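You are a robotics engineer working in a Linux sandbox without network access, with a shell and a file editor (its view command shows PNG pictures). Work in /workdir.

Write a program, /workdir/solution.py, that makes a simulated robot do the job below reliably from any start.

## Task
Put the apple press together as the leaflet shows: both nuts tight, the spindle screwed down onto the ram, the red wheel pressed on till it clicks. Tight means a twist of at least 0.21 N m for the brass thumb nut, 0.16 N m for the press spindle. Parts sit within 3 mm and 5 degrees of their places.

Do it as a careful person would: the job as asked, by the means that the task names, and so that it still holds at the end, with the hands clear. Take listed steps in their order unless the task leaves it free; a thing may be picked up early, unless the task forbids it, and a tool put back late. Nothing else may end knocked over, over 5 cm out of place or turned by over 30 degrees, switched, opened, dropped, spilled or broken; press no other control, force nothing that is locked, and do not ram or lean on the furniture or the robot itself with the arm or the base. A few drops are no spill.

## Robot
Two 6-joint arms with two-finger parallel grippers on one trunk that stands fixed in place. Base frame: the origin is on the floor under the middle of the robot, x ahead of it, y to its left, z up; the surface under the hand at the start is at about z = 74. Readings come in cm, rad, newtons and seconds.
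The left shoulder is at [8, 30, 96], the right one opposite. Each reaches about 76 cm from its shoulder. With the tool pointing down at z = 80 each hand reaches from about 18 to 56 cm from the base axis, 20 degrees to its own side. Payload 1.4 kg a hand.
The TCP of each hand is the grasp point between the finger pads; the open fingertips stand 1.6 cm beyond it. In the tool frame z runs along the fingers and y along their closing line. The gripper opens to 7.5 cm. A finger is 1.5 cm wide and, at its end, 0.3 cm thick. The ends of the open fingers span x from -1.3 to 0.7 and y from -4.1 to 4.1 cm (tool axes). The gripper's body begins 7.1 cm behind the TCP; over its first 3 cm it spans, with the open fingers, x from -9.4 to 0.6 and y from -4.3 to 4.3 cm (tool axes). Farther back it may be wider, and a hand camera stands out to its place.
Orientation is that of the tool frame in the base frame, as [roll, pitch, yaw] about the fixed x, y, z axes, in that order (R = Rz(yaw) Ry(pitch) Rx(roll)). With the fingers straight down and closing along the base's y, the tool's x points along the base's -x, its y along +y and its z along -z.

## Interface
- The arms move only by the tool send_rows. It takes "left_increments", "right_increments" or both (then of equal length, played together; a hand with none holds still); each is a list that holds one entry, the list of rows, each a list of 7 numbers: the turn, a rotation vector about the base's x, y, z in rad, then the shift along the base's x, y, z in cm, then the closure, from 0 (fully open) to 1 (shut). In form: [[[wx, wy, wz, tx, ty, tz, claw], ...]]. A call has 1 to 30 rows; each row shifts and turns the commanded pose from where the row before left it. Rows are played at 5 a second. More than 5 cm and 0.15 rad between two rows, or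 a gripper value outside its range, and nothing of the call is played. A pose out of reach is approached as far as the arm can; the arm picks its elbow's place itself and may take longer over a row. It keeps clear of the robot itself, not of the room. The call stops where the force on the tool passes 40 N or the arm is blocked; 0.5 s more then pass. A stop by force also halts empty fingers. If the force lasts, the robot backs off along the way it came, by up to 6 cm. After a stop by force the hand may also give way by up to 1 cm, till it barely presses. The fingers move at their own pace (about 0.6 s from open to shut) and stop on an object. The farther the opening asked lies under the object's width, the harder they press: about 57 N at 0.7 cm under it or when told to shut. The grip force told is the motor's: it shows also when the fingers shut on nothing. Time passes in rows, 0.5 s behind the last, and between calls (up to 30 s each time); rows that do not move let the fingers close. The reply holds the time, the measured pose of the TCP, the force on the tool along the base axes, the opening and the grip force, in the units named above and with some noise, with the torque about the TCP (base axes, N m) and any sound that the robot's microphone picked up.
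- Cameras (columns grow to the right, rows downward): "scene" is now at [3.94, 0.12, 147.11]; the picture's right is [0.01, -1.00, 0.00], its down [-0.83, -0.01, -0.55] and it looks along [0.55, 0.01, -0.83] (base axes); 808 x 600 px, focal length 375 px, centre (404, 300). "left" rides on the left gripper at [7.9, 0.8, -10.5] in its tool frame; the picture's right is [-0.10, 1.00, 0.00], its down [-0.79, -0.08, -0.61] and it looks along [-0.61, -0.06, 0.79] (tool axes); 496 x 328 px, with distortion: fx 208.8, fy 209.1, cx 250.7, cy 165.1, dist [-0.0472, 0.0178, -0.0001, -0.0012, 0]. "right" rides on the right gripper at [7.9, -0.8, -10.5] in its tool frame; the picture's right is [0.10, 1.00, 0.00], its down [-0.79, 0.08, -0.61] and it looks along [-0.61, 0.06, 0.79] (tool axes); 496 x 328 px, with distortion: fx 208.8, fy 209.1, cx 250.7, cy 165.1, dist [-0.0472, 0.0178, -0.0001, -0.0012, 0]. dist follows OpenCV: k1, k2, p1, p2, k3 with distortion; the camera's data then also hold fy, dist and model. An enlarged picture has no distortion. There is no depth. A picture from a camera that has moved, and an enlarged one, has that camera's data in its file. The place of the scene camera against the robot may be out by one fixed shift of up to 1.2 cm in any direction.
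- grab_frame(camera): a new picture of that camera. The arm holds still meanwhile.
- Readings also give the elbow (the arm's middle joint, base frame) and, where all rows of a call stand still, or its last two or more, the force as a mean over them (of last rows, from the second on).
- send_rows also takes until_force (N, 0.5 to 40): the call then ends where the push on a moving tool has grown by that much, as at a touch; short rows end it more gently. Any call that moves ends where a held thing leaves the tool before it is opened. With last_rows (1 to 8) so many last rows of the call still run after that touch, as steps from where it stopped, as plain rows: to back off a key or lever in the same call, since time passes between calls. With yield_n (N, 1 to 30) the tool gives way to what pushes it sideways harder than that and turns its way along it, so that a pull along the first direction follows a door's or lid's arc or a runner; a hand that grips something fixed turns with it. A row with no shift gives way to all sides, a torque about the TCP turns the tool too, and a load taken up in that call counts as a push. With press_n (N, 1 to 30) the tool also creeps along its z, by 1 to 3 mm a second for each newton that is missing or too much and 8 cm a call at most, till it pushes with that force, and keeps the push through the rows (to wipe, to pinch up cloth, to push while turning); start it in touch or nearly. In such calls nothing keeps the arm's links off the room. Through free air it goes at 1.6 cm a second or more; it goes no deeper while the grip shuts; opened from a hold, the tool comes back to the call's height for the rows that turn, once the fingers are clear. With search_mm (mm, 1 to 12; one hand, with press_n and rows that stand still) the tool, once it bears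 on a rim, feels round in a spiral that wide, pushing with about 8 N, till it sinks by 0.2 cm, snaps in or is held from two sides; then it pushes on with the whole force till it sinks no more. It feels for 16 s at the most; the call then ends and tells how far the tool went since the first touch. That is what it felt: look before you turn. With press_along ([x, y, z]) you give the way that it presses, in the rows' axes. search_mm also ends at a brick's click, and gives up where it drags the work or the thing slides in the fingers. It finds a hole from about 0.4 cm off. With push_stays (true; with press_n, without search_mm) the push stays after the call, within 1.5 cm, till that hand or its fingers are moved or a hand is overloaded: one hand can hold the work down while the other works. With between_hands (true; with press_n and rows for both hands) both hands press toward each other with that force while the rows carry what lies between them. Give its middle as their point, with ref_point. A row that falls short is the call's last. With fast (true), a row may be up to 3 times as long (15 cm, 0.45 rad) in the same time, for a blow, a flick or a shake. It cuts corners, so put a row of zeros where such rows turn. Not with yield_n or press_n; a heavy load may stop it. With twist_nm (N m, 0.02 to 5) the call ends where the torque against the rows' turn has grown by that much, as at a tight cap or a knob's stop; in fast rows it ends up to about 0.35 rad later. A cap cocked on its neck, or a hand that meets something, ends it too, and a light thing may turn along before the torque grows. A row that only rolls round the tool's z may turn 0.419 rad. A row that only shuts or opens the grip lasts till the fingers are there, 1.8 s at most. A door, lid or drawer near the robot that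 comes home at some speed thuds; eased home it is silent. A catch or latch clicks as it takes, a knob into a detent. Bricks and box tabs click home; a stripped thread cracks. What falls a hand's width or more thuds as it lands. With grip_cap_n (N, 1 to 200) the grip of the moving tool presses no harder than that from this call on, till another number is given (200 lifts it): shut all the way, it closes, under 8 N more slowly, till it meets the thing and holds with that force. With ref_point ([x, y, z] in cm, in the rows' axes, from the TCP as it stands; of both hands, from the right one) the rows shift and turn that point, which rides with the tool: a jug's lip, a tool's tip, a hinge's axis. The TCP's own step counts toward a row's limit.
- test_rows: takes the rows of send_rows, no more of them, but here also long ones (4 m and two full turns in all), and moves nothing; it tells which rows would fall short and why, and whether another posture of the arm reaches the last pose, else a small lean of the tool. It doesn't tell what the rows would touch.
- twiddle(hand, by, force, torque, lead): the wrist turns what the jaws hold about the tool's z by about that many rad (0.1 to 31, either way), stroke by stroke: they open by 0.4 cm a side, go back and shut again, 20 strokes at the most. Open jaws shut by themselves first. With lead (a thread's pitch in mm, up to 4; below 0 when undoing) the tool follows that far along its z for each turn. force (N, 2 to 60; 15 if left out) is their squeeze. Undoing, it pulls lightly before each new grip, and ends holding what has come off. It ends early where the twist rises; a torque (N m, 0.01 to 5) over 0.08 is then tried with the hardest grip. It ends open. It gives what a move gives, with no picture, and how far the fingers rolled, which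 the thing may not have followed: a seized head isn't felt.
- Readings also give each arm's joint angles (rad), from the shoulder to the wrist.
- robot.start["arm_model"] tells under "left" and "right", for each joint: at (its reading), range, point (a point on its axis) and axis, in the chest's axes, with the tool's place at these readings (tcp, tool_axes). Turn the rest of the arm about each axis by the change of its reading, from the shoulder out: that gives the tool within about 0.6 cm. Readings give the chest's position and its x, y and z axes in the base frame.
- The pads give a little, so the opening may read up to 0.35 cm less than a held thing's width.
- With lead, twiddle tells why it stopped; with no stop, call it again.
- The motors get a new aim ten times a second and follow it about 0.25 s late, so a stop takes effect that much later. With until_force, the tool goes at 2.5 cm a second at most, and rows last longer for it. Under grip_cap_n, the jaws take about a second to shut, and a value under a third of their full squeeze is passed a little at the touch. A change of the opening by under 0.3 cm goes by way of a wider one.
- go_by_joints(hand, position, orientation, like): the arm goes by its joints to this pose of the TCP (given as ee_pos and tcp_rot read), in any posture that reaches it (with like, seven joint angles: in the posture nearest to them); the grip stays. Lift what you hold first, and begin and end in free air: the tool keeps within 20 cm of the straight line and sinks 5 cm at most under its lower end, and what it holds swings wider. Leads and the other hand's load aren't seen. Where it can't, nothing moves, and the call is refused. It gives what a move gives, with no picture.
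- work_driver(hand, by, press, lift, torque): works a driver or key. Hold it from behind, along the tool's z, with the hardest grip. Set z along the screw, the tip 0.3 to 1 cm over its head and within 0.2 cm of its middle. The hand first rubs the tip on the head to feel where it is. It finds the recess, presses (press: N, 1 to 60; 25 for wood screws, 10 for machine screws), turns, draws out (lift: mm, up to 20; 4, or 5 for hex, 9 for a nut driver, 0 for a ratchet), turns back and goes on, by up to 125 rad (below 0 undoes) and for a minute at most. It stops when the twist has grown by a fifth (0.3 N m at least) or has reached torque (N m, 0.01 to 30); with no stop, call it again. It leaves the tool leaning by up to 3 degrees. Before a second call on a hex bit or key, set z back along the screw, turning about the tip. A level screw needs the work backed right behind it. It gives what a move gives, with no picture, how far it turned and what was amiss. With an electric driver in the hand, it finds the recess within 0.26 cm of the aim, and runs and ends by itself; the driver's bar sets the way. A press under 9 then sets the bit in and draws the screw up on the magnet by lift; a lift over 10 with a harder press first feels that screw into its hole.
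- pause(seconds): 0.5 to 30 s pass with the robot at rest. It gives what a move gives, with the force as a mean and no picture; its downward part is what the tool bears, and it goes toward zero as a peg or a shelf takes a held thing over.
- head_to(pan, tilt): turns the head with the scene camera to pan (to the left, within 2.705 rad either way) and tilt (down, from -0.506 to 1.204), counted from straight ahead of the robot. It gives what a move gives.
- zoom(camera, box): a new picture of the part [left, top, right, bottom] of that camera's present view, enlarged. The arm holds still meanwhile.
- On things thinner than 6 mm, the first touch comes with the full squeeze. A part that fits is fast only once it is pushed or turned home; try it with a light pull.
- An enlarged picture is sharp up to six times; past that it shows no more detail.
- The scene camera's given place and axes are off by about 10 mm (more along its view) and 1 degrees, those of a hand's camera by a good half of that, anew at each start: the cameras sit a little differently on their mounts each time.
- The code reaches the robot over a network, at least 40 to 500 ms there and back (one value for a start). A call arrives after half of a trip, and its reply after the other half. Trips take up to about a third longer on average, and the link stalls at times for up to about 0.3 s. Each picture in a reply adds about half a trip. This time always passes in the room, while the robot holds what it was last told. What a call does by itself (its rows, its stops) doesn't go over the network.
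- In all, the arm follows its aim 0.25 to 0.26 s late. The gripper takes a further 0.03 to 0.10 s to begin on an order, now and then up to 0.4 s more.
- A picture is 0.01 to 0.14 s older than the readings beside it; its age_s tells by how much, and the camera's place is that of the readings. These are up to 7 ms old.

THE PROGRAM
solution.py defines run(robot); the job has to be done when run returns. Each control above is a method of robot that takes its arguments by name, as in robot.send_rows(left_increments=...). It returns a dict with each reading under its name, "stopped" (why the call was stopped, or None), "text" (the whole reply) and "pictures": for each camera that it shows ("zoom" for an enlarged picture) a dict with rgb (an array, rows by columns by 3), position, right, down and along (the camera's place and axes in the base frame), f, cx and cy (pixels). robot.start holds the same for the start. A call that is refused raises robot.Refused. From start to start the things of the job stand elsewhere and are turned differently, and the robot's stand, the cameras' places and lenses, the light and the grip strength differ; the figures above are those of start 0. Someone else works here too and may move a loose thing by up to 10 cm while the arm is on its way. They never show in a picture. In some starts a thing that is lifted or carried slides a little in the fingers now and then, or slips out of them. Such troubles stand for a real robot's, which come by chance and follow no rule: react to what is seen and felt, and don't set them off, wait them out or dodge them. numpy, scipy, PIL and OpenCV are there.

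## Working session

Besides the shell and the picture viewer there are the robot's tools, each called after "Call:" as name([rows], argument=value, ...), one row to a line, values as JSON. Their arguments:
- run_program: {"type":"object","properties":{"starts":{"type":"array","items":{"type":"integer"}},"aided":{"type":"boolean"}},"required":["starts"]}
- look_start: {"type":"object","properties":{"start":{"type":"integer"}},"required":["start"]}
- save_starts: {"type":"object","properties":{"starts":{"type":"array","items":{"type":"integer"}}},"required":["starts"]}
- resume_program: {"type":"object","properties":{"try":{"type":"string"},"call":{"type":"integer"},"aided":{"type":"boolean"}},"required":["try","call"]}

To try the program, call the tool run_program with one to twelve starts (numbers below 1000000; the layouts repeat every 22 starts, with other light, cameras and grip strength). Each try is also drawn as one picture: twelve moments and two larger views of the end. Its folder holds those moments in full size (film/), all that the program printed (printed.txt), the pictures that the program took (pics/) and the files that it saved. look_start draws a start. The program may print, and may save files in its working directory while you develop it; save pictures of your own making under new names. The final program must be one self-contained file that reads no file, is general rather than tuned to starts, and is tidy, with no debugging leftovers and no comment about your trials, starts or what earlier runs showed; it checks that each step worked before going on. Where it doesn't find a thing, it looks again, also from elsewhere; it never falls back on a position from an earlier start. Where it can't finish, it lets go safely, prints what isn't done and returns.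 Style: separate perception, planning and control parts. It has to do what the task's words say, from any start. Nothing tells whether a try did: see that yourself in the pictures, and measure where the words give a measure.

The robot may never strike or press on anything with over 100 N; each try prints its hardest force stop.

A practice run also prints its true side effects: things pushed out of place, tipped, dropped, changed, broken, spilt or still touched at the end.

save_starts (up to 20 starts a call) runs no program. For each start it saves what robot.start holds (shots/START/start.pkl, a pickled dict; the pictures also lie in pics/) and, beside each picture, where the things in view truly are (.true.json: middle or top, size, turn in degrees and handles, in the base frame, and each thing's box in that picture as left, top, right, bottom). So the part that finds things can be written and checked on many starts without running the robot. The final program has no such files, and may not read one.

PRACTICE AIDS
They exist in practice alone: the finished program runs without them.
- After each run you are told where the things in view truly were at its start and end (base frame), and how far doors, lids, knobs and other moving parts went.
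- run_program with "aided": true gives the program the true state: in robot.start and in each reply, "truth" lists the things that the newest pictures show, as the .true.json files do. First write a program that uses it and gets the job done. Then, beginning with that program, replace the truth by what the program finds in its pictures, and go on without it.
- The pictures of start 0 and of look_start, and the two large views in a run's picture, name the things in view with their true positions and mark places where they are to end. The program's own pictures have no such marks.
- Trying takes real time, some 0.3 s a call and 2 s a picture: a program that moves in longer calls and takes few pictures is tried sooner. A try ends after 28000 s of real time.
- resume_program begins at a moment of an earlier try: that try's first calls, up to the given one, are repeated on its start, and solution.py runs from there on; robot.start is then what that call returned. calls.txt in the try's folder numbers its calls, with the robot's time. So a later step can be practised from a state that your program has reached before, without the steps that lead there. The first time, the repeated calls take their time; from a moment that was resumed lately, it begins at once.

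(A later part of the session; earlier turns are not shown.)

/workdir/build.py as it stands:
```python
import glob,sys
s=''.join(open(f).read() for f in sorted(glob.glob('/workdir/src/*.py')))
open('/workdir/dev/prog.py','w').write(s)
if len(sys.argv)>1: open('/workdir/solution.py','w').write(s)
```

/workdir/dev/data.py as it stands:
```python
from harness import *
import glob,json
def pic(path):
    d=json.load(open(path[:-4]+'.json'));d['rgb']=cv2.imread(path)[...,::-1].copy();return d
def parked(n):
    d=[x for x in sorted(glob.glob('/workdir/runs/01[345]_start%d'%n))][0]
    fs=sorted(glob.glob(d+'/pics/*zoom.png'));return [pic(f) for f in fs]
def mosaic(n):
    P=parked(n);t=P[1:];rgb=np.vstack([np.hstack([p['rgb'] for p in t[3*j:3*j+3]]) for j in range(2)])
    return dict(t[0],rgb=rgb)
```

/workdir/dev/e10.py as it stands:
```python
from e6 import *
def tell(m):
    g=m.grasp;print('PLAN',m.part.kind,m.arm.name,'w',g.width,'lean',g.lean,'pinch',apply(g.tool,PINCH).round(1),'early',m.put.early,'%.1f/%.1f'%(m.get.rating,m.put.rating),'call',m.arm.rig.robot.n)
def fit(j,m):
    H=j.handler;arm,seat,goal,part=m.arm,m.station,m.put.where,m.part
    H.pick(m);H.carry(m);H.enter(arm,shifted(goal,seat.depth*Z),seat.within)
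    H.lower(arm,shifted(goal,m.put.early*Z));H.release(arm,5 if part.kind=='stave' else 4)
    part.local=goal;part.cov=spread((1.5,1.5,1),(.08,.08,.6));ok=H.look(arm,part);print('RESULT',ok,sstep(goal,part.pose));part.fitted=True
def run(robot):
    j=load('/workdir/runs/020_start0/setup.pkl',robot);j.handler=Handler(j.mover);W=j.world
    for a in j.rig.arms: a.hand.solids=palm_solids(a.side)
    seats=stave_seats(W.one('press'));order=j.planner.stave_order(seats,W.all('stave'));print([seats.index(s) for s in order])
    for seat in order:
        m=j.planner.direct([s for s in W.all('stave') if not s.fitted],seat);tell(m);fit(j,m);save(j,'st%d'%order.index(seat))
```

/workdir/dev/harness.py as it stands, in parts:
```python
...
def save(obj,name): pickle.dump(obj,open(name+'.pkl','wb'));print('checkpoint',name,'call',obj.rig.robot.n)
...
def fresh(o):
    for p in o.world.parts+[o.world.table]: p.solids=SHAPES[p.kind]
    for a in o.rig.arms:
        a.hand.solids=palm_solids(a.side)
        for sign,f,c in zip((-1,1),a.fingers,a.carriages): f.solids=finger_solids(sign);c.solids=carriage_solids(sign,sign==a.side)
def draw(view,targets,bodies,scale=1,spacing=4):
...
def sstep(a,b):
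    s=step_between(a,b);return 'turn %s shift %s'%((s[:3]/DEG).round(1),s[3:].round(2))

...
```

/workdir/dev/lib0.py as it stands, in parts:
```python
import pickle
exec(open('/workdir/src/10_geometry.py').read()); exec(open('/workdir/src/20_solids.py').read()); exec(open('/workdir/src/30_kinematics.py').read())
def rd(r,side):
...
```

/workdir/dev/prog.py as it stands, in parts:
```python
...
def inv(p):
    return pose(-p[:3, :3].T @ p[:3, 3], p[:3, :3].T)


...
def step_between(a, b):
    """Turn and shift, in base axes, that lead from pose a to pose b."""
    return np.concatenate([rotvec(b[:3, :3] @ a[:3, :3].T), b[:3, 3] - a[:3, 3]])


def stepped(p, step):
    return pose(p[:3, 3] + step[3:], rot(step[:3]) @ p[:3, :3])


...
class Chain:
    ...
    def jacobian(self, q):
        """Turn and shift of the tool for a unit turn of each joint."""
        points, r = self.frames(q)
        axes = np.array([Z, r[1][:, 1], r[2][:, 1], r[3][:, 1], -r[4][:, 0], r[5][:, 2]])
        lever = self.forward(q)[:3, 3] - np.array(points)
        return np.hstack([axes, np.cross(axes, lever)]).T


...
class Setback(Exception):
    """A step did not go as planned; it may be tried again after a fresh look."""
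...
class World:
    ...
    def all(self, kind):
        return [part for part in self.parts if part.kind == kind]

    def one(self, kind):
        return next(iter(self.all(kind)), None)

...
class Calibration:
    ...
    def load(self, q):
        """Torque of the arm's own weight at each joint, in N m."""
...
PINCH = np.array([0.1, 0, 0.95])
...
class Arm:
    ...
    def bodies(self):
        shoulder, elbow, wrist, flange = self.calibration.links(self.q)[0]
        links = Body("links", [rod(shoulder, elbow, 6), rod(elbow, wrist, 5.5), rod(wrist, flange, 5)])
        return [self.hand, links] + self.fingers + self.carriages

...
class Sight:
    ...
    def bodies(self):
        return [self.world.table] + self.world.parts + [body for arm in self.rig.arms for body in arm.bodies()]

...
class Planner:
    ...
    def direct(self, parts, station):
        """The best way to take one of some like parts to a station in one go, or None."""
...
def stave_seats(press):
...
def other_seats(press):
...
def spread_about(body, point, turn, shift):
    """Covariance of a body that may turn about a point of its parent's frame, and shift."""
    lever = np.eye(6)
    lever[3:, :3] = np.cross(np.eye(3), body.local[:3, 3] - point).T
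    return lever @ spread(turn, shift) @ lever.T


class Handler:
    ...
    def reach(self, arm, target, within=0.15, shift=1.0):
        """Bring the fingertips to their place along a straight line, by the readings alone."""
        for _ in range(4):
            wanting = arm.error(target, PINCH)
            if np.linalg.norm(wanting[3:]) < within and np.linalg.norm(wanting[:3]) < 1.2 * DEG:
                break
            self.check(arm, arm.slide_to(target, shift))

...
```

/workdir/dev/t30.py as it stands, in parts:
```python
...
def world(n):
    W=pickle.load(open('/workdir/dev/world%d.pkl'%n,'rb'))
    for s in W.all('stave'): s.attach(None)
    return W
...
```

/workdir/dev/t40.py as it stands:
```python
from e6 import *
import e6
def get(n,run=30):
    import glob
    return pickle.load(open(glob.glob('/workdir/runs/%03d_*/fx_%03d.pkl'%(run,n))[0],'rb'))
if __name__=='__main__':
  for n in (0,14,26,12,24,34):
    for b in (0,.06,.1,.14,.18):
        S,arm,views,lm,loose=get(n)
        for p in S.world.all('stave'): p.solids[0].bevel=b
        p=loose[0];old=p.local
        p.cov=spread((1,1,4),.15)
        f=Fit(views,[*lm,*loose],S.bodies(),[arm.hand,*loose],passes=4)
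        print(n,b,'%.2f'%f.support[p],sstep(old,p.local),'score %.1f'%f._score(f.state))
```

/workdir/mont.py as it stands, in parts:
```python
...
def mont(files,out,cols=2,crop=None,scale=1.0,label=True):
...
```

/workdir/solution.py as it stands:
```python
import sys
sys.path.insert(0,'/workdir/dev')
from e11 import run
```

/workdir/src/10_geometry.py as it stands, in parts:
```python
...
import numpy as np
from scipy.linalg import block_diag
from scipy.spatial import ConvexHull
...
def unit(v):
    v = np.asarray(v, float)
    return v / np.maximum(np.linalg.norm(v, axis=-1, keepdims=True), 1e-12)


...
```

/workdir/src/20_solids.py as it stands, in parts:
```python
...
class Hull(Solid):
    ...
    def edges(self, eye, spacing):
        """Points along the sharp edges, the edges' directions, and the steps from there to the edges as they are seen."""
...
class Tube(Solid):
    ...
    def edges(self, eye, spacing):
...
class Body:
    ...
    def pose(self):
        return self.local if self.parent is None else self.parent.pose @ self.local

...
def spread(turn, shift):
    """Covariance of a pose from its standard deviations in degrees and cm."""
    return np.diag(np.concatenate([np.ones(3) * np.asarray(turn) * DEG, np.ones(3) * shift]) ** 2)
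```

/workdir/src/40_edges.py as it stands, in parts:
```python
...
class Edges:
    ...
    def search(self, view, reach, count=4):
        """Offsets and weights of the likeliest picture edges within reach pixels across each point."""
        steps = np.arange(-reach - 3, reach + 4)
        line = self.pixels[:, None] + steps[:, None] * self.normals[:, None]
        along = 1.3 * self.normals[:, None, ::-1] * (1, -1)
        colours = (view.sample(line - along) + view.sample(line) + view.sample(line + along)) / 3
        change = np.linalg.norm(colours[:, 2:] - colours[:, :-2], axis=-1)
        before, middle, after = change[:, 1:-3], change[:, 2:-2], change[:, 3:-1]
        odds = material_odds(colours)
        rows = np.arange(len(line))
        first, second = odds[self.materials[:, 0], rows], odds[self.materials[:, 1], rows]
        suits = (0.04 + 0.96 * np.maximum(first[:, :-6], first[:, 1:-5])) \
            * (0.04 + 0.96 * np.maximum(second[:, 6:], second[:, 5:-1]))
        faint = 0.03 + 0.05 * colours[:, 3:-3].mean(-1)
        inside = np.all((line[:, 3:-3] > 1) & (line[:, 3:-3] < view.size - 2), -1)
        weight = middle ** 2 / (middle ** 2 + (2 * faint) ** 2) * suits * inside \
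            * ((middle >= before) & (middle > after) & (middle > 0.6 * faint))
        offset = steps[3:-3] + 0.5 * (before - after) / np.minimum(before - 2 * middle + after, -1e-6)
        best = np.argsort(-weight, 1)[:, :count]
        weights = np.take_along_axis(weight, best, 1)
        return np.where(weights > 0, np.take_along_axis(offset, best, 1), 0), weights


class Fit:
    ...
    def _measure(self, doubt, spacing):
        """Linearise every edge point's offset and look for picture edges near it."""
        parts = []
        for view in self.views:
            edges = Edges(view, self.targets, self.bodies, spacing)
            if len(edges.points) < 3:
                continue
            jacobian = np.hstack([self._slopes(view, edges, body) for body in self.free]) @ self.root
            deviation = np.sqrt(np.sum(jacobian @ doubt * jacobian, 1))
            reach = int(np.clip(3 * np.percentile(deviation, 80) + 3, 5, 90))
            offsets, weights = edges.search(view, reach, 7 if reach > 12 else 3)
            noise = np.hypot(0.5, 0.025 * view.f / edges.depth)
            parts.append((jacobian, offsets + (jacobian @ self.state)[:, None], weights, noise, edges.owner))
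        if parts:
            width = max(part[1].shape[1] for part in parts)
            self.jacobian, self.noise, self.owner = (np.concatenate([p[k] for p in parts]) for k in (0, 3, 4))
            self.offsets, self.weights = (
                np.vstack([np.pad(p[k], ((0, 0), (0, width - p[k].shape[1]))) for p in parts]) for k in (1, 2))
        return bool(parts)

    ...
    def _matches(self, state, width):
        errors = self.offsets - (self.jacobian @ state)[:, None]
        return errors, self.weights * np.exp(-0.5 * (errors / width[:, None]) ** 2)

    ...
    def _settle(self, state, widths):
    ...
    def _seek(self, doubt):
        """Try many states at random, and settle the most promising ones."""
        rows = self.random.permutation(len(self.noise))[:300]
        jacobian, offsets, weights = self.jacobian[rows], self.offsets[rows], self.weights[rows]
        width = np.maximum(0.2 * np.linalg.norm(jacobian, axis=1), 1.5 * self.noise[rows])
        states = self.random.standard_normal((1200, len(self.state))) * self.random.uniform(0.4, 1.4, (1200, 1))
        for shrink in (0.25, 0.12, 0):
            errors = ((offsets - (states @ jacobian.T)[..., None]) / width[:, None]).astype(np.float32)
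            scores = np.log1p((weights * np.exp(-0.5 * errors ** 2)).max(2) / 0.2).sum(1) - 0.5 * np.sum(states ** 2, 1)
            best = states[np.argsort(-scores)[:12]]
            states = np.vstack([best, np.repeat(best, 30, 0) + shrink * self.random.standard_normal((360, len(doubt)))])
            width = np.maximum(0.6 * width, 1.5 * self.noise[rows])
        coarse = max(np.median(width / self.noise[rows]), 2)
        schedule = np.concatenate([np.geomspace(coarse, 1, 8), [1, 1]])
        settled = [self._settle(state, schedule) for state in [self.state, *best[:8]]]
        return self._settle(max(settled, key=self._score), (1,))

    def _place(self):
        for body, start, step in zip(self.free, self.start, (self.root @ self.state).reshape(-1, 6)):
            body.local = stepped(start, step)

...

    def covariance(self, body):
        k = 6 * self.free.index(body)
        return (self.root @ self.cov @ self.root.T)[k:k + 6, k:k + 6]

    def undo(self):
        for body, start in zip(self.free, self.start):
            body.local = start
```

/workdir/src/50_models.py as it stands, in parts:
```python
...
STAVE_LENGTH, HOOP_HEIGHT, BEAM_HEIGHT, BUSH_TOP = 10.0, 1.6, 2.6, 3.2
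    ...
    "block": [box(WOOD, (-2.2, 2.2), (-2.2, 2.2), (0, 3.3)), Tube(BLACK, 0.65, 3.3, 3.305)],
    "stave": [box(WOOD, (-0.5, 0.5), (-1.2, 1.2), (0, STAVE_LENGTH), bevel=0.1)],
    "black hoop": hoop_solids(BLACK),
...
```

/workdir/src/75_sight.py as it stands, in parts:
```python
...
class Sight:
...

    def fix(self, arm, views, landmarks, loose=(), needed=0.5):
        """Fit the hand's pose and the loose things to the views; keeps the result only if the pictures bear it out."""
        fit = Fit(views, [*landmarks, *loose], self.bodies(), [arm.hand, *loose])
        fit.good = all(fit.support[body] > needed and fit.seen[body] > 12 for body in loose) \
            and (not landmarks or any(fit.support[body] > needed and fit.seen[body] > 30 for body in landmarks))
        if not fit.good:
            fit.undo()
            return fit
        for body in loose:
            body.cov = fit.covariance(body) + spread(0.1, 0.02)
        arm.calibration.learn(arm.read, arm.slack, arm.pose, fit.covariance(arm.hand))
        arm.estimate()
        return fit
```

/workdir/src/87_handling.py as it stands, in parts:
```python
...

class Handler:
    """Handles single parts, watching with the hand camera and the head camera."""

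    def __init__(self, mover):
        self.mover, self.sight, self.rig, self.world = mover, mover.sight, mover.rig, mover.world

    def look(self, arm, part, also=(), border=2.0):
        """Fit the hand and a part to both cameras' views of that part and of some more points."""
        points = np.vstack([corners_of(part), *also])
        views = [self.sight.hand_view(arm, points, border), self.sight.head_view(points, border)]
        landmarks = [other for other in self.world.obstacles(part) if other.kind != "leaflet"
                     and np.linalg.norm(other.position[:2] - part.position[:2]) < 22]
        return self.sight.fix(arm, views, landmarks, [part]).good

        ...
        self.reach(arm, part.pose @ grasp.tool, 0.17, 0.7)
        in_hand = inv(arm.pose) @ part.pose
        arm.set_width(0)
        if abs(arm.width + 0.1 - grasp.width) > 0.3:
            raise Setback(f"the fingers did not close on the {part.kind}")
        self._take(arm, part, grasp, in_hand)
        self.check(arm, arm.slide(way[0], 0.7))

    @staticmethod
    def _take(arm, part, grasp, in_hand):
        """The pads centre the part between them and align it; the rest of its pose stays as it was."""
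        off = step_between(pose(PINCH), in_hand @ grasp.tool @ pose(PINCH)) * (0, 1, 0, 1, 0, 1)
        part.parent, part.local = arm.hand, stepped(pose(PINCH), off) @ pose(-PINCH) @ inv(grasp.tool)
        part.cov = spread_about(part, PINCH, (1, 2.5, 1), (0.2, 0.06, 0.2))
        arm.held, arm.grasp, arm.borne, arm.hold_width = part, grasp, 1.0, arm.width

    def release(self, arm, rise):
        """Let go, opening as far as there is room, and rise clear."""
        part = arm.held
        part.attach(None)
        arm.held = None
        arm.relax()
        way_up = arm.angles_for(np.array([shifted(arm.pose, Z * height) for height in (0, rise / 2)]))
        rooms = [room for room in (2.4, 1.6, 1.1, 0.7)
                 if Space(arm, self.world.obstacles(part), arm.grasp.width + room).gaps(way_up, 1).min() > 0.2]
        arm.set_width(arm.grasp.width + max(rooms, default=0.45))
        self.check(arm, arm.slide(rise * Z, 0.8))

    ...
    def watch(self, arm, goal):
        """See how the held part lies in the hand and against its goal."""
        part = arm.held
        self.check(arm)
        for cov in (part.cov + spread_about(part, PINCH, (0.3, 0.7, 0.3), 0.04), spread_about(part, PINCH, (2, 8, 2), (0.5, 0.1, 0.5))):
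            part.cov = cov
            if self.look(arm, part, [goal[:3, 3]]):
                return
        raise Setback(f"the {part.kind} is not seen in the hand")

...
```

View /workdir/v/a.png

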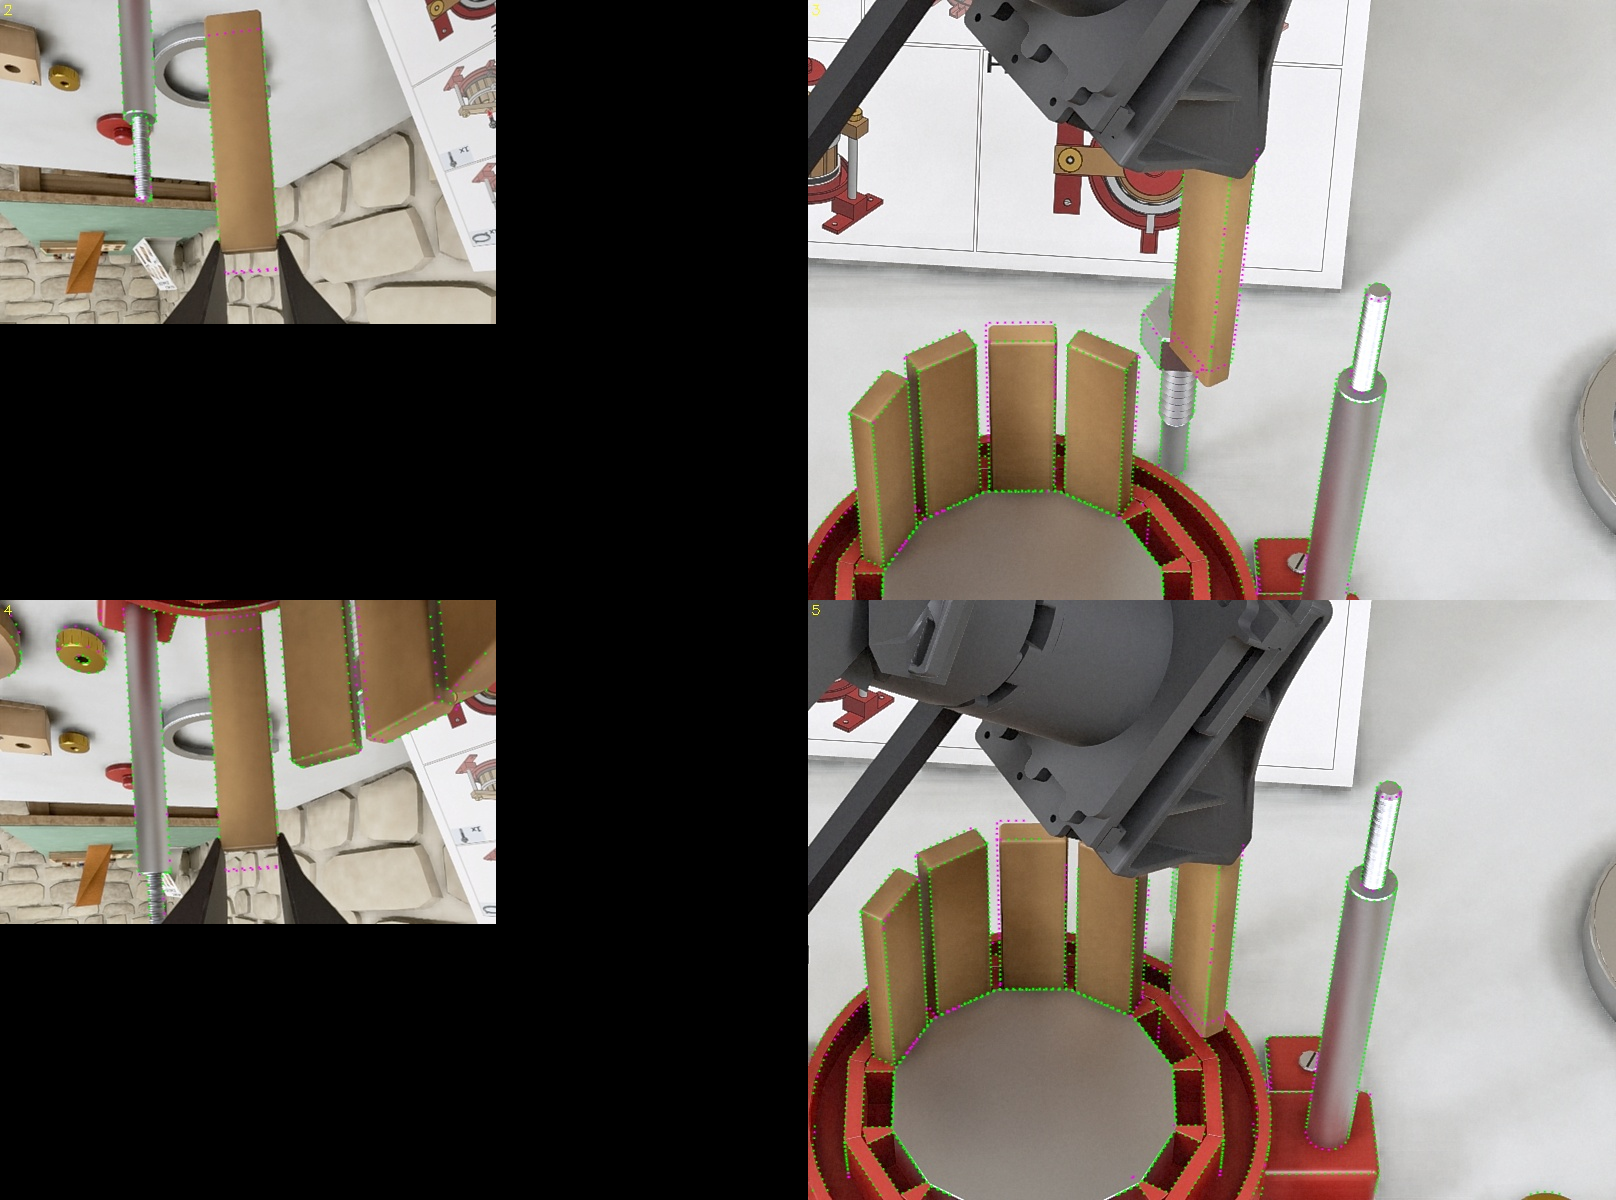

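```bash
cd /workdir && cat > dev/t41.py <<'EOF'
from t40 import *
import copy
D=[get(n) for n in (0,14,26,12,24,4,10,18,22)]
def ev(a,w,b,top=0,show=False):
    tot=0;out=[]
    for S,arm,views,lm,loose in D:
        for p in S.world.all('stave'): p.solids=[box(WOOD,(-a,a),(-w,w),(0,10-top),bevel=b)]
        p=loose[0];old=p.local
        p.cov=spread((1,1,4),.15) if p.parent is None else spread_about(p,PINCH,(2,5,2),(.5,.1,.5))
        f=Fit(views,[*lm,*loose],S.bodies(),[arm.hand,*loose],passes=3)
        m=f._matches(f.state,1.5*f.noise)[1].max(1);own=f.owner==len(lm)
        tot+=np.log1p(m/.06)[own].mean();out.append('%.2f/%.1f'%(f.support[p],step_between(old,p.local)[2]/DEG))
        f.undo()
    print(a,w,b,top,'%.3f'%(tot/len(D)),*out,flush=True)
for a,w,b in [(.5,1.2,.1),(.5,1.2,.14),(.48,1.2,.1),(.48,1.2,.06),(.5,1.18,.1),(.5,1.18,.06),(.48,1.18,.06),(.48,1.18,.1),(.5,1.22,.14),(.52,1.2,.14),(.52,1.22,.18),(.46,1.18,.04)]: ev(a,w,b)
ev(.5,1.2,.12,.04);ev(.5,1.2,.12,-.04);ev(.5,1.2,.12,0)
EOF
cd dev; time python3 t41.py
```

```text
0.5 1.2 0.1 0 2.214 0.99/-2.9 0.98/-2.4 0.98/-1.9 0.99/-0.0 0.97/0.1 0.83/-0.7 0.80/-0.1 0.94/-0.6 0.91/-0.6
0.5 1.2 0.14 0 2.223 0.99/-1.9 0.98/-1.7 0.99/-0.7 0.99/1.0 0.97/0.3 0.85/-0.5 0.79/-0.8 0.94/-0.6 0.91/-0.5
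0.48 1.2 0.1 0 2.202 1.00/-2.8 0.97/-2.8 0.98/-1.7 0.99/0.4 0.94/0.4 0.83/-0.6 0.81/-0.4 0.95/-0.9 0.86/-0.3
0.48 1.2 0.06 0 2.196 0.99/-3.9 0.95/-3.5 0.97/-2.6 1.00/-0.8 0.97/0.2 0.83/-0.3 0.80/0.3 0.95/-0.7 0.88/-0.3
0.5 1.18 0.1 0 2.251 0.99/-1.8 0.98/-1.7 0.98/-1.1 0.99/0.6 0.96/0.2 0.93/-0.7 0.82/-0.6 0.95/-0.6 0.90/-0.4
0.5 1.18 0.06 0 2.243 1.00/-2.8 0.98/-2.3 0.98/-2.0 0.95/-1.6 0.97/0.1 0.94/-0.1 0.76/1.3 0.94/-0.6 0.92/-0.6
0.48 1.18 0.06 0 2.240 1.00/-2.8 0.97/-2.5 1.00/-1.9 0.99/-0.1 0.96/0.3 0.95/-0.4 0.81/-0.3 0.95/-0.8 0.89/-0.2
0.48 1.18 0.1 0 2.250 1.00/-1.7 0.98/-1.8 0.99/-1.0 0.99/1.2 0.94/0.5 0.97/-0.8 0.84/-1.0 0.94/-1.0 0.87/-0.3
0.5 1.22 0.14 0 2.200 0.99/-3.0 0.97/-2.5 0.97/-1.5 0.99/0.3 0.97/0.3 0.81/-0.1 0.80/-0.3 0.94/-0.6 0.90/-0.6
0.52 1.2 0.14 0 2.233 0.98/-2.0 0.98/-1.5 0.98/-1.0 0.99/0.6 0.97/0.4 0.82/-1.2 0.80/-0.6 0.96/-0.3 0.94/-0.8
0.52 1.22 0.18 0 2.204 0.98/-2.1 0.97/-1.5 0.98/-0.6 0.98/1.0 0.96/0.4 0.78/-0.9 0.81/-0.8 0.95/-0.3 0.92/-0.8
0.46 1.18 0.04 0 2.218 1.00/-3.2 0.98/-3.2 0.99/-2.3 1.00/-0.0 0.93/0.3 0.99/-0.6 0.81/-0.1 0.94/-1.0 0.87/-0.2
0.5 1.2 0.12 0.04 2.267 1.00/-2.4 0.98/-2.1 0.98/-1.3 0.98/0.5 0.96/0.3 0.97/-0.8 0.80/-0.5 0.95/-0.6 0.92/-0.5
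0.5 1.2 0.12 -0.04 2.222 1.00/-2.4 0.97/-2.0 0.98/-1.4 0.99/0.4 0.96/0.2 0.83/-0.8 0.80/-0.5 0.93/-0.6 0.92/-0.6
0.5 1.2 0.12 0 2.229 1.00/-2.4 0.97/-2.2 0.98/-1.3 0.99/0.5 0.96/0.2 0.85/-0.9 0.79/-0.5 0.96/-0.5 0.91/-0.4
real	0m39.144s
user	1m10.824s
sys	0m0.626s
```

```bash
cd /workdir && python3 - <<'EOF'
p='src/40_edges.py';s=open(p).read()
s=s.replace('''        return self._settle(max(settled, key=self._score), (1,))
''','''        return self._scan(self._settle(max(settled, key=self._score), (1,)))

    def _scan(self, state):
        """Search along the directions that mostly unmatched edges would tell about, such as a stave's length."""
        possible = (self.jacobian.T / (self.REDUNDANCY * self.noise ** 2)) @ self.jacobian + np.eye(len(state))
        for direction in unit(eigh(possible, self.information)[1].T[:-3:-1]):
            line = state + np.outer(np.linspace(-3, 3, 61), direction)
            state = self._settle(max(line, key=self._score), (1.5, 1, 1))
        return state
''')
open(p,'w').write(s)
p='src/10_geometry.py';s=open(p).read()
s=s.replace('import block_diag','import block_diag, eigh')
open(p,'w').write(s)
p='src/50_models.py';s=open(p).read()
s=s.replace('''(-0.5, 0.5), (-1.2, 1.2), (0, STAVE_LENGTH), bevel=0.1)],''','''(-0.495, 0.495), (-1.18, 1.18), (0.01, STAVE_LENGTH - 0.02), bevel=0.12)],''')
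open(p,'w').write(s)
EOF
python3 build.py; cd dev; sed -i '/^for a,w,b/,$d' t41.py; cat >> t41.py <<'EOF'
ev(.495,1.18,.12,.02);ev(.495,1.18,.14,.02);ev(.495,1.17,.1,.02)
EOF
time python3 t41.py
```

```text
0.495 1.18 0.12 0.02 2.251 1.00/-1.2 0.98/-1.4 0.99/-0.6 0.99/1.2 0.96/0.2 0.93/-1.0 0.84/-1.2 0.95/-0.7 0.91/-0.5
0.495 1.18 0.14 0.02 2.249 0.98/-0.7 0.98/-0.8 0.99/-0.1 1.00/1.7 0.97/0.3 0.98/-1.3 0.82/-1.2 0.94/-0.7 0.91/-0.1
0.495 1.17 0.1 0.02 2.262 1.00/-1.2 0.98/-1.5 0.98/-0.9 1.00/1.2 0.97/0.2 0.96/-1.0 0.83/-1.1 0.95/-0.6 0.91/-0.3
real	0m9.045s
user	0m16.014s
sys	0m0.210s
```

```bash
cd /workdir/dev && cat > t42.py <<'EOF'
from t40 import *
S,arm,views,lm,loose=get(10);fresh(S);p=loose[0];old=p.local
p.cov=spread_about(p,PINCH,(1,5,1),(.5,.1,.5))
f=Fit(views,[*lm,*loose],S.bodies(),[arm.hand,*loose],passes=3);print(f.support[p],sstep(old,p.local))
mont([draw(v,[*lm,*loose],S.bodies(),2 if k==0 else 1.1) for k,v in enumerate(views)],'/workdir/v/a.png',2)
EOF
python3 t42.py
```

```text
0.8080357142857143 turn [-0.8  0.1 -0.7] shift [ 0.12 -0.    0.05]
```

View /workdir/v/a.png

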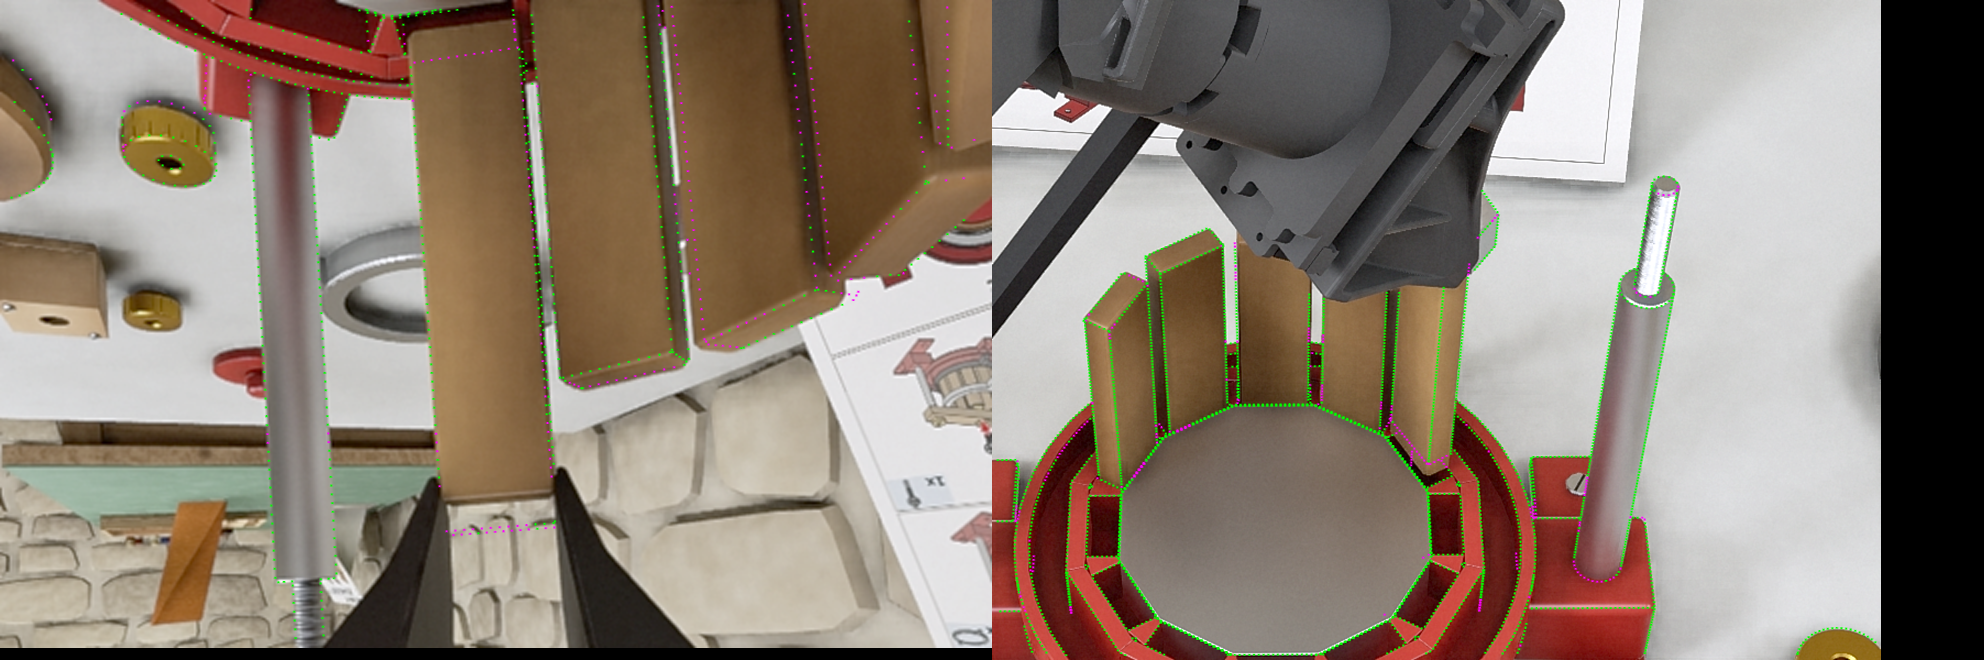

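```bash
cd /workdir && python3 - <<'EOF'
p='src/40_edges.py';s=open(p).read()
s=s.replace('''        """Offsets and weights of the likeliest picture edges within reach pixels across each point."""
        steps = np.arange(-reach - 3, reach + 4)
''','''        """Offsets and weights of the likeliest picture edges across each point, within its reach in pixels."""
        widest = int(np.max(reach))
        steps = np.arange(-widest - 3, widest + 4)
''')
s=s.replace('''        inside = np.all((line[:, 3:-3] > 1) & (line[:, 3:-3] < view.size - 2), -1)
''','''        inside = np.all((line[:, 3:-3] > 1) & (line[:, 3:-3] < view.size - 2), -1) \\
            & (np.abs(steps[3:-3]) <= np.reshape(reach, (-1, 1)))
''')
s=s.replace('''            reach = int(np.clip(3 * np.percentile(deviation, 80) + 3, 5, 90))
            offsets, weights = edges.search(view, reach, 7 if reach > 12 else 3)
''','''            reach = np.clip(3 * np.minimum(deviation, np.percentile(deviation, 96)) + 3, 5, 90)
            offsets, weights = edges.search(view, reach, 7 if reach.max() > 12 else 3)
''')
open(p,'w').write(s)
EOF
python3 build.py; cd dev; python3 t42.py; time python3 t41.py; cat t22.py | head -40
```

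```text
0.9583333333333334 turn [-0.4  0.3 -0.6] shift [0.61 0.   0.45]
0.495 1.18 0.12 0.02 2.298 1.00/-1.2 0.98/-1.4 0.99/-0.6 0.99/1.2 0.96/0.2 0.97/-0.8 0.96/-0.8 0.95/-0.6 0.91/-0.4
0.495 1.18 0.14 0.02 2.278 0.98/-0.7 0.98/-0.8 0.99/-0.1 1.00/1.7 0.96/0.3 0.97/-1.2 0.95/-0.9 0.94/-0.7 0.92/-0.1
0.495 1.17 0.1 0.02 2.306 1.00/-1.2 0.98/-1.5 0.98/-0.8 1.00/1.2 0.96/0.2 0.97/-1.0 0.96/-0.8 0.95/-0.6 0.91/-0.3
from data import *
def survey(n,verbose=True):
    m=mosaic(n);cam=Camera(camera_pose(m),None,None);v=View(m,cam);W=World()
    cam.balance(v,grid((38,80),(-50,50),1.5))
    t=time.time();c=Clues(v);out=[]
    places=grid((18,82),(-75,75),.5);places=places[np.hypot(places[:,0]-6,np.abs(places[:,1])-30)<78]
    # press and camera
    sc,T=likely_poses([c],'press',np.eye(4),grid((30,75),(-35,35),1.),1)[0]
    pr=Part('press',T,cov=spread((.02,.02,4),(1.5,1.5,.01)));cam.cov=spread((1,1,0),(0,0,1.5));W.parts.append(pr)
    f=Fit([v],[pr],[W.table,pr],[cam,pr],passes=4);out.append(('press',round(sc,2),round(f.support[pr],2),f.seen[pr]))
    cam.cov=f.covariance(cam);c.explain([pr])
    sc,T=likely_poses([c],'leaflet',np.eye(4),grid((pr.position[0]+8,100),(-40,40),.7),1)[0]
    lf=Part('leaflet',T,cov=spread((0,1.5,3),(.8,.8,.1)));W.parts.append(lf)
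    f=Fit([v],[lf],[W.table]+W.parts,[lf]);out.append(('leaflet',round(sc,2),round(f.support[lf],2),round(tilt_of(lf.pose)/DEG,1)));c.explain([lf])
    sc,T=likely_poses([c],'rack',np.eye(4),grid((18,75),(-60,60),.8),1)[0]
    rk=Part('rack',T,cov=spread((.02,.02,4),(1,1,.01)));S=[Part('stave',rk.pose@pose(s)) for s in RACK_SLOTS];[s.attach(rk) for s in S];W.parts+=[rk]+S
    pr.cov=spread((.02,.02,.3),(.5,.5,.01))
    f=Fit([v],[rk,pr]+S,[W.table]+W.parts,[cam,pr,rk]);out.append(('rack',round(sc,2),round(f.support[rk],2),round(min(f.support[s] for s in S),2)));c.explain([rk]+S)
    for k in ('beam','ram','block','wheel','black hoop','flanged hoop','nut','nut','spindle'):
        p=find(k,[c],[W.table]+W.parts,places)
        if p is None: out.append((k,'NONE'));continue
        W.parts.append(p);c.explain([p]);out.append((k,)+tuple(round(float(x),2) for x in p.merit))
    free=[p for p in W.parts if p.parent is None and p.kind!='leaflet']
    for rnd in range(2):
        for p in free: p.cov=resting_spread(p,1,2)
        cam.cov=spread((1,1,0),(0,0,1.5))
        f=Fit([v],free+S,[W.table]+W.parts,[cam]+free,passes=2,seek=False)
        weak=[p for p in free if f.support[p]<.9]
        if rnd or not weak: break
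        for p in weak:
            p.cov=resting_spread(p,.5,4);Fit([v],[p]+[s for s in S if s.parent is p],[W.table]+W.parts,[p],passes=2)
    out=[o for o in out if o[1]=='NONE' or o[1]<.7]+[('weak',p.kind,round(f.support[p],2)) for p in free if f.support[p]<.9]
    P=W.one('press').position;out.append(('rack-press',(rk.position-P).round(2).tolist()[:2],round(wrap(yaw_of(rk.pose)-yaw_of(pr.pose),np.pi)/DEG,1)))
    out.append(('far',[(p.kind[:5],round(np.hypot(p.position[0]-6,abs(p.position[1])-30),1)) for p in free if np.hypot(p.position[0]-6,abs(p.position[1])-30)>66]))
    if verbose: print(n,'%.1fs'%(time.time()-t),sstep(camera_pose(m),cam.pose),' '.join(str(o).replace(' ','').replace("'","").replace('np.float64','').replace('np.float32','') for o in out))
    return W,v,c
if __name__=='__main__':
    ims=[];Ws={}
    for n in map(int,sys.argv[1:]):
        W,v,c=survey(n);Ws[n]=W
real	0m9.919s
user	0m17.161s
sys	0m0.314s
```

```bash
cd /workdir && python3 - <<'EOF'
p='src/40_edges.py';s=open(p).read()
s=s.replace('''    def covariance(self, body):
        k = 6 * self.free.index(body)
        return (self.root @ self.cov @ self.root.T)[k:k + 6, k:k + 6]
''','''    def _rows(self, body):
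        return self.root[6 * self.free.index(body):][:6]

    def covariance(self, body):
        return self._rows(body) @ self.cov @ self._rows(body).T

    def recall(self, body, local, cov):
        """Take in where a body was seen before, unless it has clearly moved since."""
        miss, trust = step_between(body.local, local), np.linalg.inv(self.covariance(body) + cov)
        if miss @ trust @ miss < 20:
            gain = self.cov @ self._rows(body).T @ trust
            self.state, self.cov = self.state + gain @ miss, self.cov - gain @ self._rows(body) @ self.cov
            self._place()
''')
open(p,'w').write(s)
p='src/75_sight.py';s=open(p).read()
s=s.replace('''loose=(), needed=0.5):''','''loose=(), before=None, needed=0.5):''')
s=s.replace('''        for body in loose:
            body.cov = fit.covariance(body) + spread(0.1, 0.02)
''','''        if before:
            fit.recall(*before)
        for body in loose:
            body.cov = fit.covariance(body) + spread(0.1, 0.02)
''')
open(p,'w').write(s)
p='src/87_handling.py';s=open(p).read()
s=s.replace('''also=(), border=2.0):''','''also=(), before=None, border=2.0):''')
s=s.replace('''landmarks, [part]).good''','''landmarks, [part], before=before).good''')
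old=s[s.index('    @staticmethod\n    def _take'):s.index('    def release(')]
s=s.replace(old,'''    @staticmethod
    def _take(arm, part, grasp, in_hand):
        part.parent, part.local = arm.hand, between_pads(in_hand, grasp)
        part.cov = spread_about(part, PINCH, (1, 2.5, 1), (0.2, 0.06, 0.2))
        arm.held, arm.grasp, arm.borne, arm.hold_width = part, grasp, 1.0, arm.width

''')
s=s.replace('''class Handler:''','''def between_pads(in_hand, grasp):
    """The pads centre a part between them and align it; the rest of its pose stays as it was."""
    off = step_between(pose(PINCH), in_hand @ grasp.tool @ pose(PINCH)) * (0, 1, 0, 1, 0, 1)
    return stepped(pose(PINCH), off) @ pose(-PINCH) @ inv(grasp.tool)


class Handler:''')
old=s[s.index('        for cov in (part.cov + spread_about'):s.index('        raise Setback(f"the {part.kind} is not seen in the hand")')]
s=s.replace(old,'''        before = part, part.local, part.cov + spread_about(part, PINCH, (0.3, 0.5, 0.3), 0.04)
        for turn, shift in (((0.7, 4, 0.7), (0.5, 0.06, 0.5)), ((2, 15, 2), (1.0, 0.1, 1.0))):
            part.local = between_pads(part.local, arm.grasp)
            part.cov = spread_about(part, PINCH, turn, shift)
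            if self.look(arm, part, [goal[:3, 3]], before):
                return
''')
open(p,'w').write(s)
EOF
python3 build.py; cat > dev/e11.py <<'EOF'
from e10 import *
def run(robot):
    j=load('/workdir/runs/030_start0/st8.pkl',robot);W=j.world;H=j.handler
    seats=stave_seats(W.one('press'))
    for k in (7,6,3,4,5):
        m=j.planner.direct([s for s in W.all('stave') if not s.fitted],seats[k]);tell(m);fit(j,m);save(j,'st%d'%k)
    for seat in other_seats(W.one('press')):
        m=j.planner.direct([s for s in W.all(seat.kind) if not s.fitted],seat)
        if m is None: print('no plan',seat.kind);break
        tell(m);fit(j,m);save(j,seat.kind[:5])
        if seat.kind=='beam': break
EOF
```

```text
(no output)
```

Call:
resume_program(try="030_start0", call=291)

```text
start 0: the program ran to its end; ended at 780 s after 143 calls; force stops 0; side effects: none; picture: runs/031_start0/film.png
truly, at the start (base frame, cm): oak stave middle [34.3, 33.3, 79.6], turned -90.0 degrees; oak stave middle [34.3, 29.1, 79.6], turned -90.0 degrees; oak stave middle [34.3, 24.9, 79.6], turned -90.0 degrees; oak stave middle [34.3, 20.7, 79.6], turned -90.0 degrees; oak stave middle [39.5, 33.3, 79.6], turned -90.0 degrees; oak stave middle [39.5, 29.1, 79.6], turned -90.0 degrees; oak stave middle [39.5, 24.9, 79.6], turned -90.0 degrees; oak stave middle [39.5, 20.7, 79.6], turned -90.0 degrees; oak stave middle [44.7, 33.3, 79.6], turned -90.0 degrees; oak stave middle [44.7, 29.1, 79.6], turned -90.0 degrees; oak stave middle [44.7, 24.9, 79.6], turned -90.0 degrees; oak stave middle [44.7, 20.7, 79.6], turned -90.0 degrees; black hoop middle [58.7, 24.9, 74.8], turned 89.0 degrees; flanged hoop middle [63.2, -29.2, 74.8], turned 173.0 degrees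; pressing ram middle [40.4, -19.7, 78.9], turned 99.0 degrees; cross beam middle [30.8, -25.8, 75.6], turned -90.0 degrees
truly, at the end (base frame, cm): oak stave middle [47.2, 2.8, 83.0], turned -120.0 degrees; oak stave middle [52.0, 5.6, 83.0], turned 180.0 degrees; oak stave middle [49.2, -4.8, 83.0], turned 149.0 degrees; oak stave middle [52.0, -5.6, 83.0], turned 180.0 degrees; oak stave middle [56.8, -2.8, 83.0], turned -120.0 degrees; oak stave middle [57.6, 0.0, 83.0], turned -90.0 degrees; oak stave middle [54.8, 4.9, 83.0], turned -32.0 degrees; oak stave middle [56.8, 2.8, 83.0], turned -60.0 degrees; oak stave middle [47.1, -2.8, 83.0], turned 120.0 degrees; oak stave middle [54.8, -4.8, 83.0], turned -150.0 degrees; oak stave middle [46.4, 0.0, 83.0], turned -90.0 degrees; oak stave middle [49.2, 4.9, 83.0], turned 30.0 degrees; black hoop middle [58.7, 24.9, 74.8], turned 89.0 degrees; flanged hoop middle [63.2, -29.2, 74.8], turned 173.0 degrees; pressing ram middle [40.4, -19.7, 78.9], turned 99.0 degrees; cross beam middle [30.8, -25.8, 75.6], turned -90.0 degrees
```

```bash
cd /workdir && grep -v "^ fix.* ok" runs/031_start0/log.txt | cut -c1-200; tail -5 runs/031_start0/printed.txt
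```

```text
PLAN stave left w 1.0 lean -30 pinch [0.  0.  8.2] early 0 -0.1/-0.3 call 291
   before dip [0.03 0.05] [ 0.23  0.3  -0.34] h 0.95
   after dip [0.07 0.   1.34] [-1.01 -1.37 -0.4 ]
   lowered [0.01 0.   0.07] [-0.07 -0.02 -0.11]
RESULT True turn [ 0.1 -0.1  0.5] shift [ 0.   -0.02 -0.02]
checkpoint st7 call 317
PLAN stave left w 1.0 lean -40 pinch [0.  0.  8.2] early 0 -0.2/-0.3 call 317
   before dip [-0.02 -0.03] [-0.23 -0.39 -0.2 ] h 0.91
   after dip [ 0.09 -0.11  1.36] [-1.34 -2.4  -0.09]
   lowered [ 0.02 -0.04  0.1 ] [-0.16 -0.32 -0.1 ]
RESULT True turn [-0.2  0.2 -0. ] shift [-0.03 -0.01 -0.02]
checkpoint st6 call 344
PLAN stave right w 1.0 lean -60 pinch [0.  0.  8.2] early 0 -0.0/-0.2 call 344
   before dip [-0.06 -0.02] [ 0.61 -0.08  0.13] h 0.32
   after dip [0.01 0.07 1.17] [ 1.41 -0.75  0.17]
   lowered [-0.07 -0.03  0.1 ] [ 0.48  0.08 -0.01]
RESULT True turn [ 0.1  0.1 -0.1] shift [ 0.03  0.03 -0.11]
checkpoint st3 call 377
PLAN stave left w 1.0 lean -30 pinch [0.  0.  8.2] early 0 -0.1/-0.3 call 377
   before dip [-0.03  0.02] [0.25 0.03 0.15] h 0.67
   after dip [ 0.1  -0.05  1.51] [-0.91 -1.75  0.01]
   lowered [-0.03 -0.05 -0.  ] [ 0.    0.06 -0.05]
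RESULT True turn [ 0.2 -0.1 -0. ] shift [-0.12  0.04  0.11]
checkpoint st4 call 408
PLAN stave right w 1.0 lean -60 pinch [0.  0.  9.4] early 1.2 -0.2/-0.6 call 408
   before dip [-0.02  0.03] [ 0.37 -0.01 -0.18] h 0.64
   after dip [0.06 0.05 1.15] [ 1.17 -1.33 -0.21]
   lowered [ 0.01 -0.    0.56] [ 0.15 -0.1  -0.05]
RESULT True turn [ 0.  -0.   0.8] shift [ 0.    0.01 -0.04]
checkpoint st5 call 434
no plan black hoop
```

```bash
cd /workdir/dev && cat t30.py; cat t31.py; cat data.py | head -40
```

```text
from harness import *
class Fake:
    def __init__(s,n): s.start=pickle.load(open('/workdir/shots/%d/start.pkl'%n,'rb'))
def world(n):
    W=pickle.load(open('/workdir/dev/world%d.pkl'%n,'rb'))
    for s in W.all('stave'): s.attach(None)
    return W
def pocket(pr,k): return pr.pose@upright(0,0,0,k*30*DEG)@pose((POCKET_RADIUS,0,POCKET_FLOOR))
if __name__=='__main__':
  for n in map(int,sys.argv[1:]):
    W=world(n);rig=Rig(Fake(n));P=Planner(rig,W);pr=W.one('press');t=time.time();out=[]
    left=W.all('stave');todo=list(range(12))
    far=lambda k:min(np.linalg.norm(pocket(pr,k)[:2,3]-(6,s*30)) for s in (1,-1))
    todo.sort(key=lambda k:-pocket(pr,k)[0,3])
    for k in todo:
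        best=None;st=Station(pocket(pr,k),3,.4,((0,0),(.7,.2),(1.3,.6)))
        for arm in rig.arms:
            put=P.choices(arm,left[0],st,obstacles=W.obstacles())
            if not put: continue
            gs=sorted(put,key=lambda g:-put[g].rating-g.merit)[:25]
            for s in sorted(left,key=lambda s:np.linalg.norm(s.position[:2]-arm.chain.origin[:2]))[:4]:
                get=P.choices(arm,s,Station(s.pose,4,1.),gs)
                for g in get:
                    r=get[g].rating+put[g].rating+g.merit
                    if best is None or r>best[0]: best=r,arm,s,g,put[g],get[g]
        if best is None: out.append('%d:NONE'%k);s=left.pop();s.local=pocket(pr,k);continue
        r,arm,s,g,c,c0=best;left.remove(s);s.local=c.where
        out.append('%d:%s%s%d%s(%.1f/%.1f)'%(k,arm.name[0],'T' if g.width==1 else 'W',g.lean,'+%.1f'%c.early if c.early else '',c0.rating,c.rating))
    print(n,pr.position[:2].round(0),'%.0fs'%(time.time()-t),' '.join(out),flush=True)
from t30 import *
g=[x for x in GRASPS['stave'] if x.width==1 and x.lean==-40][:2]
print([(apply(x.tool,PINCH).round(2),x.tool[:3,2].round(2)) for x in g])
for n in map(int,sys.argv[1:]):
    W=world(n);rig=Rig(Fake(n));P=Planner(rig,W);pr=W.one('press');t=time.time();out=[]
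    S=W.all('stave');base=[b for b in W.obstacles() if b not in S]
    there={k:Part('stave',pocket(pr,k)) for k in range(12)}
    use={arm:[g for g,c in P.choices(arm,S[0],Station(min(S,key=lambda s:np.linalg.norm(s.position[:2]-arm.chain.origin[:2])).pose,4,1.),obstacles=base).items()] for arm in rig.arms}
    while there:
        best=None
        for k in there:
            st=Station(pocket(pr,k),3,.4,((0,0),(.7,.15),(1.2,.4),(1.5,.8)))
            for arm in rig.arms:
                put=P.choices(arm,S[0],st,use[arm],base+[there[i] for i in there if i!=k])
                for g in put:
                    r=put[g].rating+g.merit
                    if best is None or r>best[0]: best=r,arm,k,g,put[g]
        if best is None: out.append('NONE%s'%list(there));break
        r,arm,k,g,c=best;del there[k]
        out.append('%d:%s%s%dd%.1f%s(%.1f)'%(k,arm.name[0],'T' if g.width==1 else 'W',g.lean,10-apply(g.tool,PINCH)[2],'+%.1f'%c.early if c.early else '',r))
    print(n,pr.position[:2].round(0),'%.0fs'%(time.time()-t),' '.join(out[::-1]),flush=True)
from harness import *
import glob,json
def pic(path):
    d=json.load(open(path[:-4]+'.json'));d['rgb']=cv2.imread(path)[...,::-1].copy();return d
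def parked(n):
    d=[x for x in sorted(glob.glob('/workdir/runs/01[345]_start%d'%n))][0]
    fs=sorted(glob.glob(d+'/pics/*zoom.png'));return [pic(f) for f in fs]
def mosaic(n):
    P=parked(n);t=P[1:];rgb=np.vstack([np.hstack([p['rgb'] for p in t[3*j:3*j+3]]) for j in range(2)])
    return dict(t[0],rgb=rgb)
```

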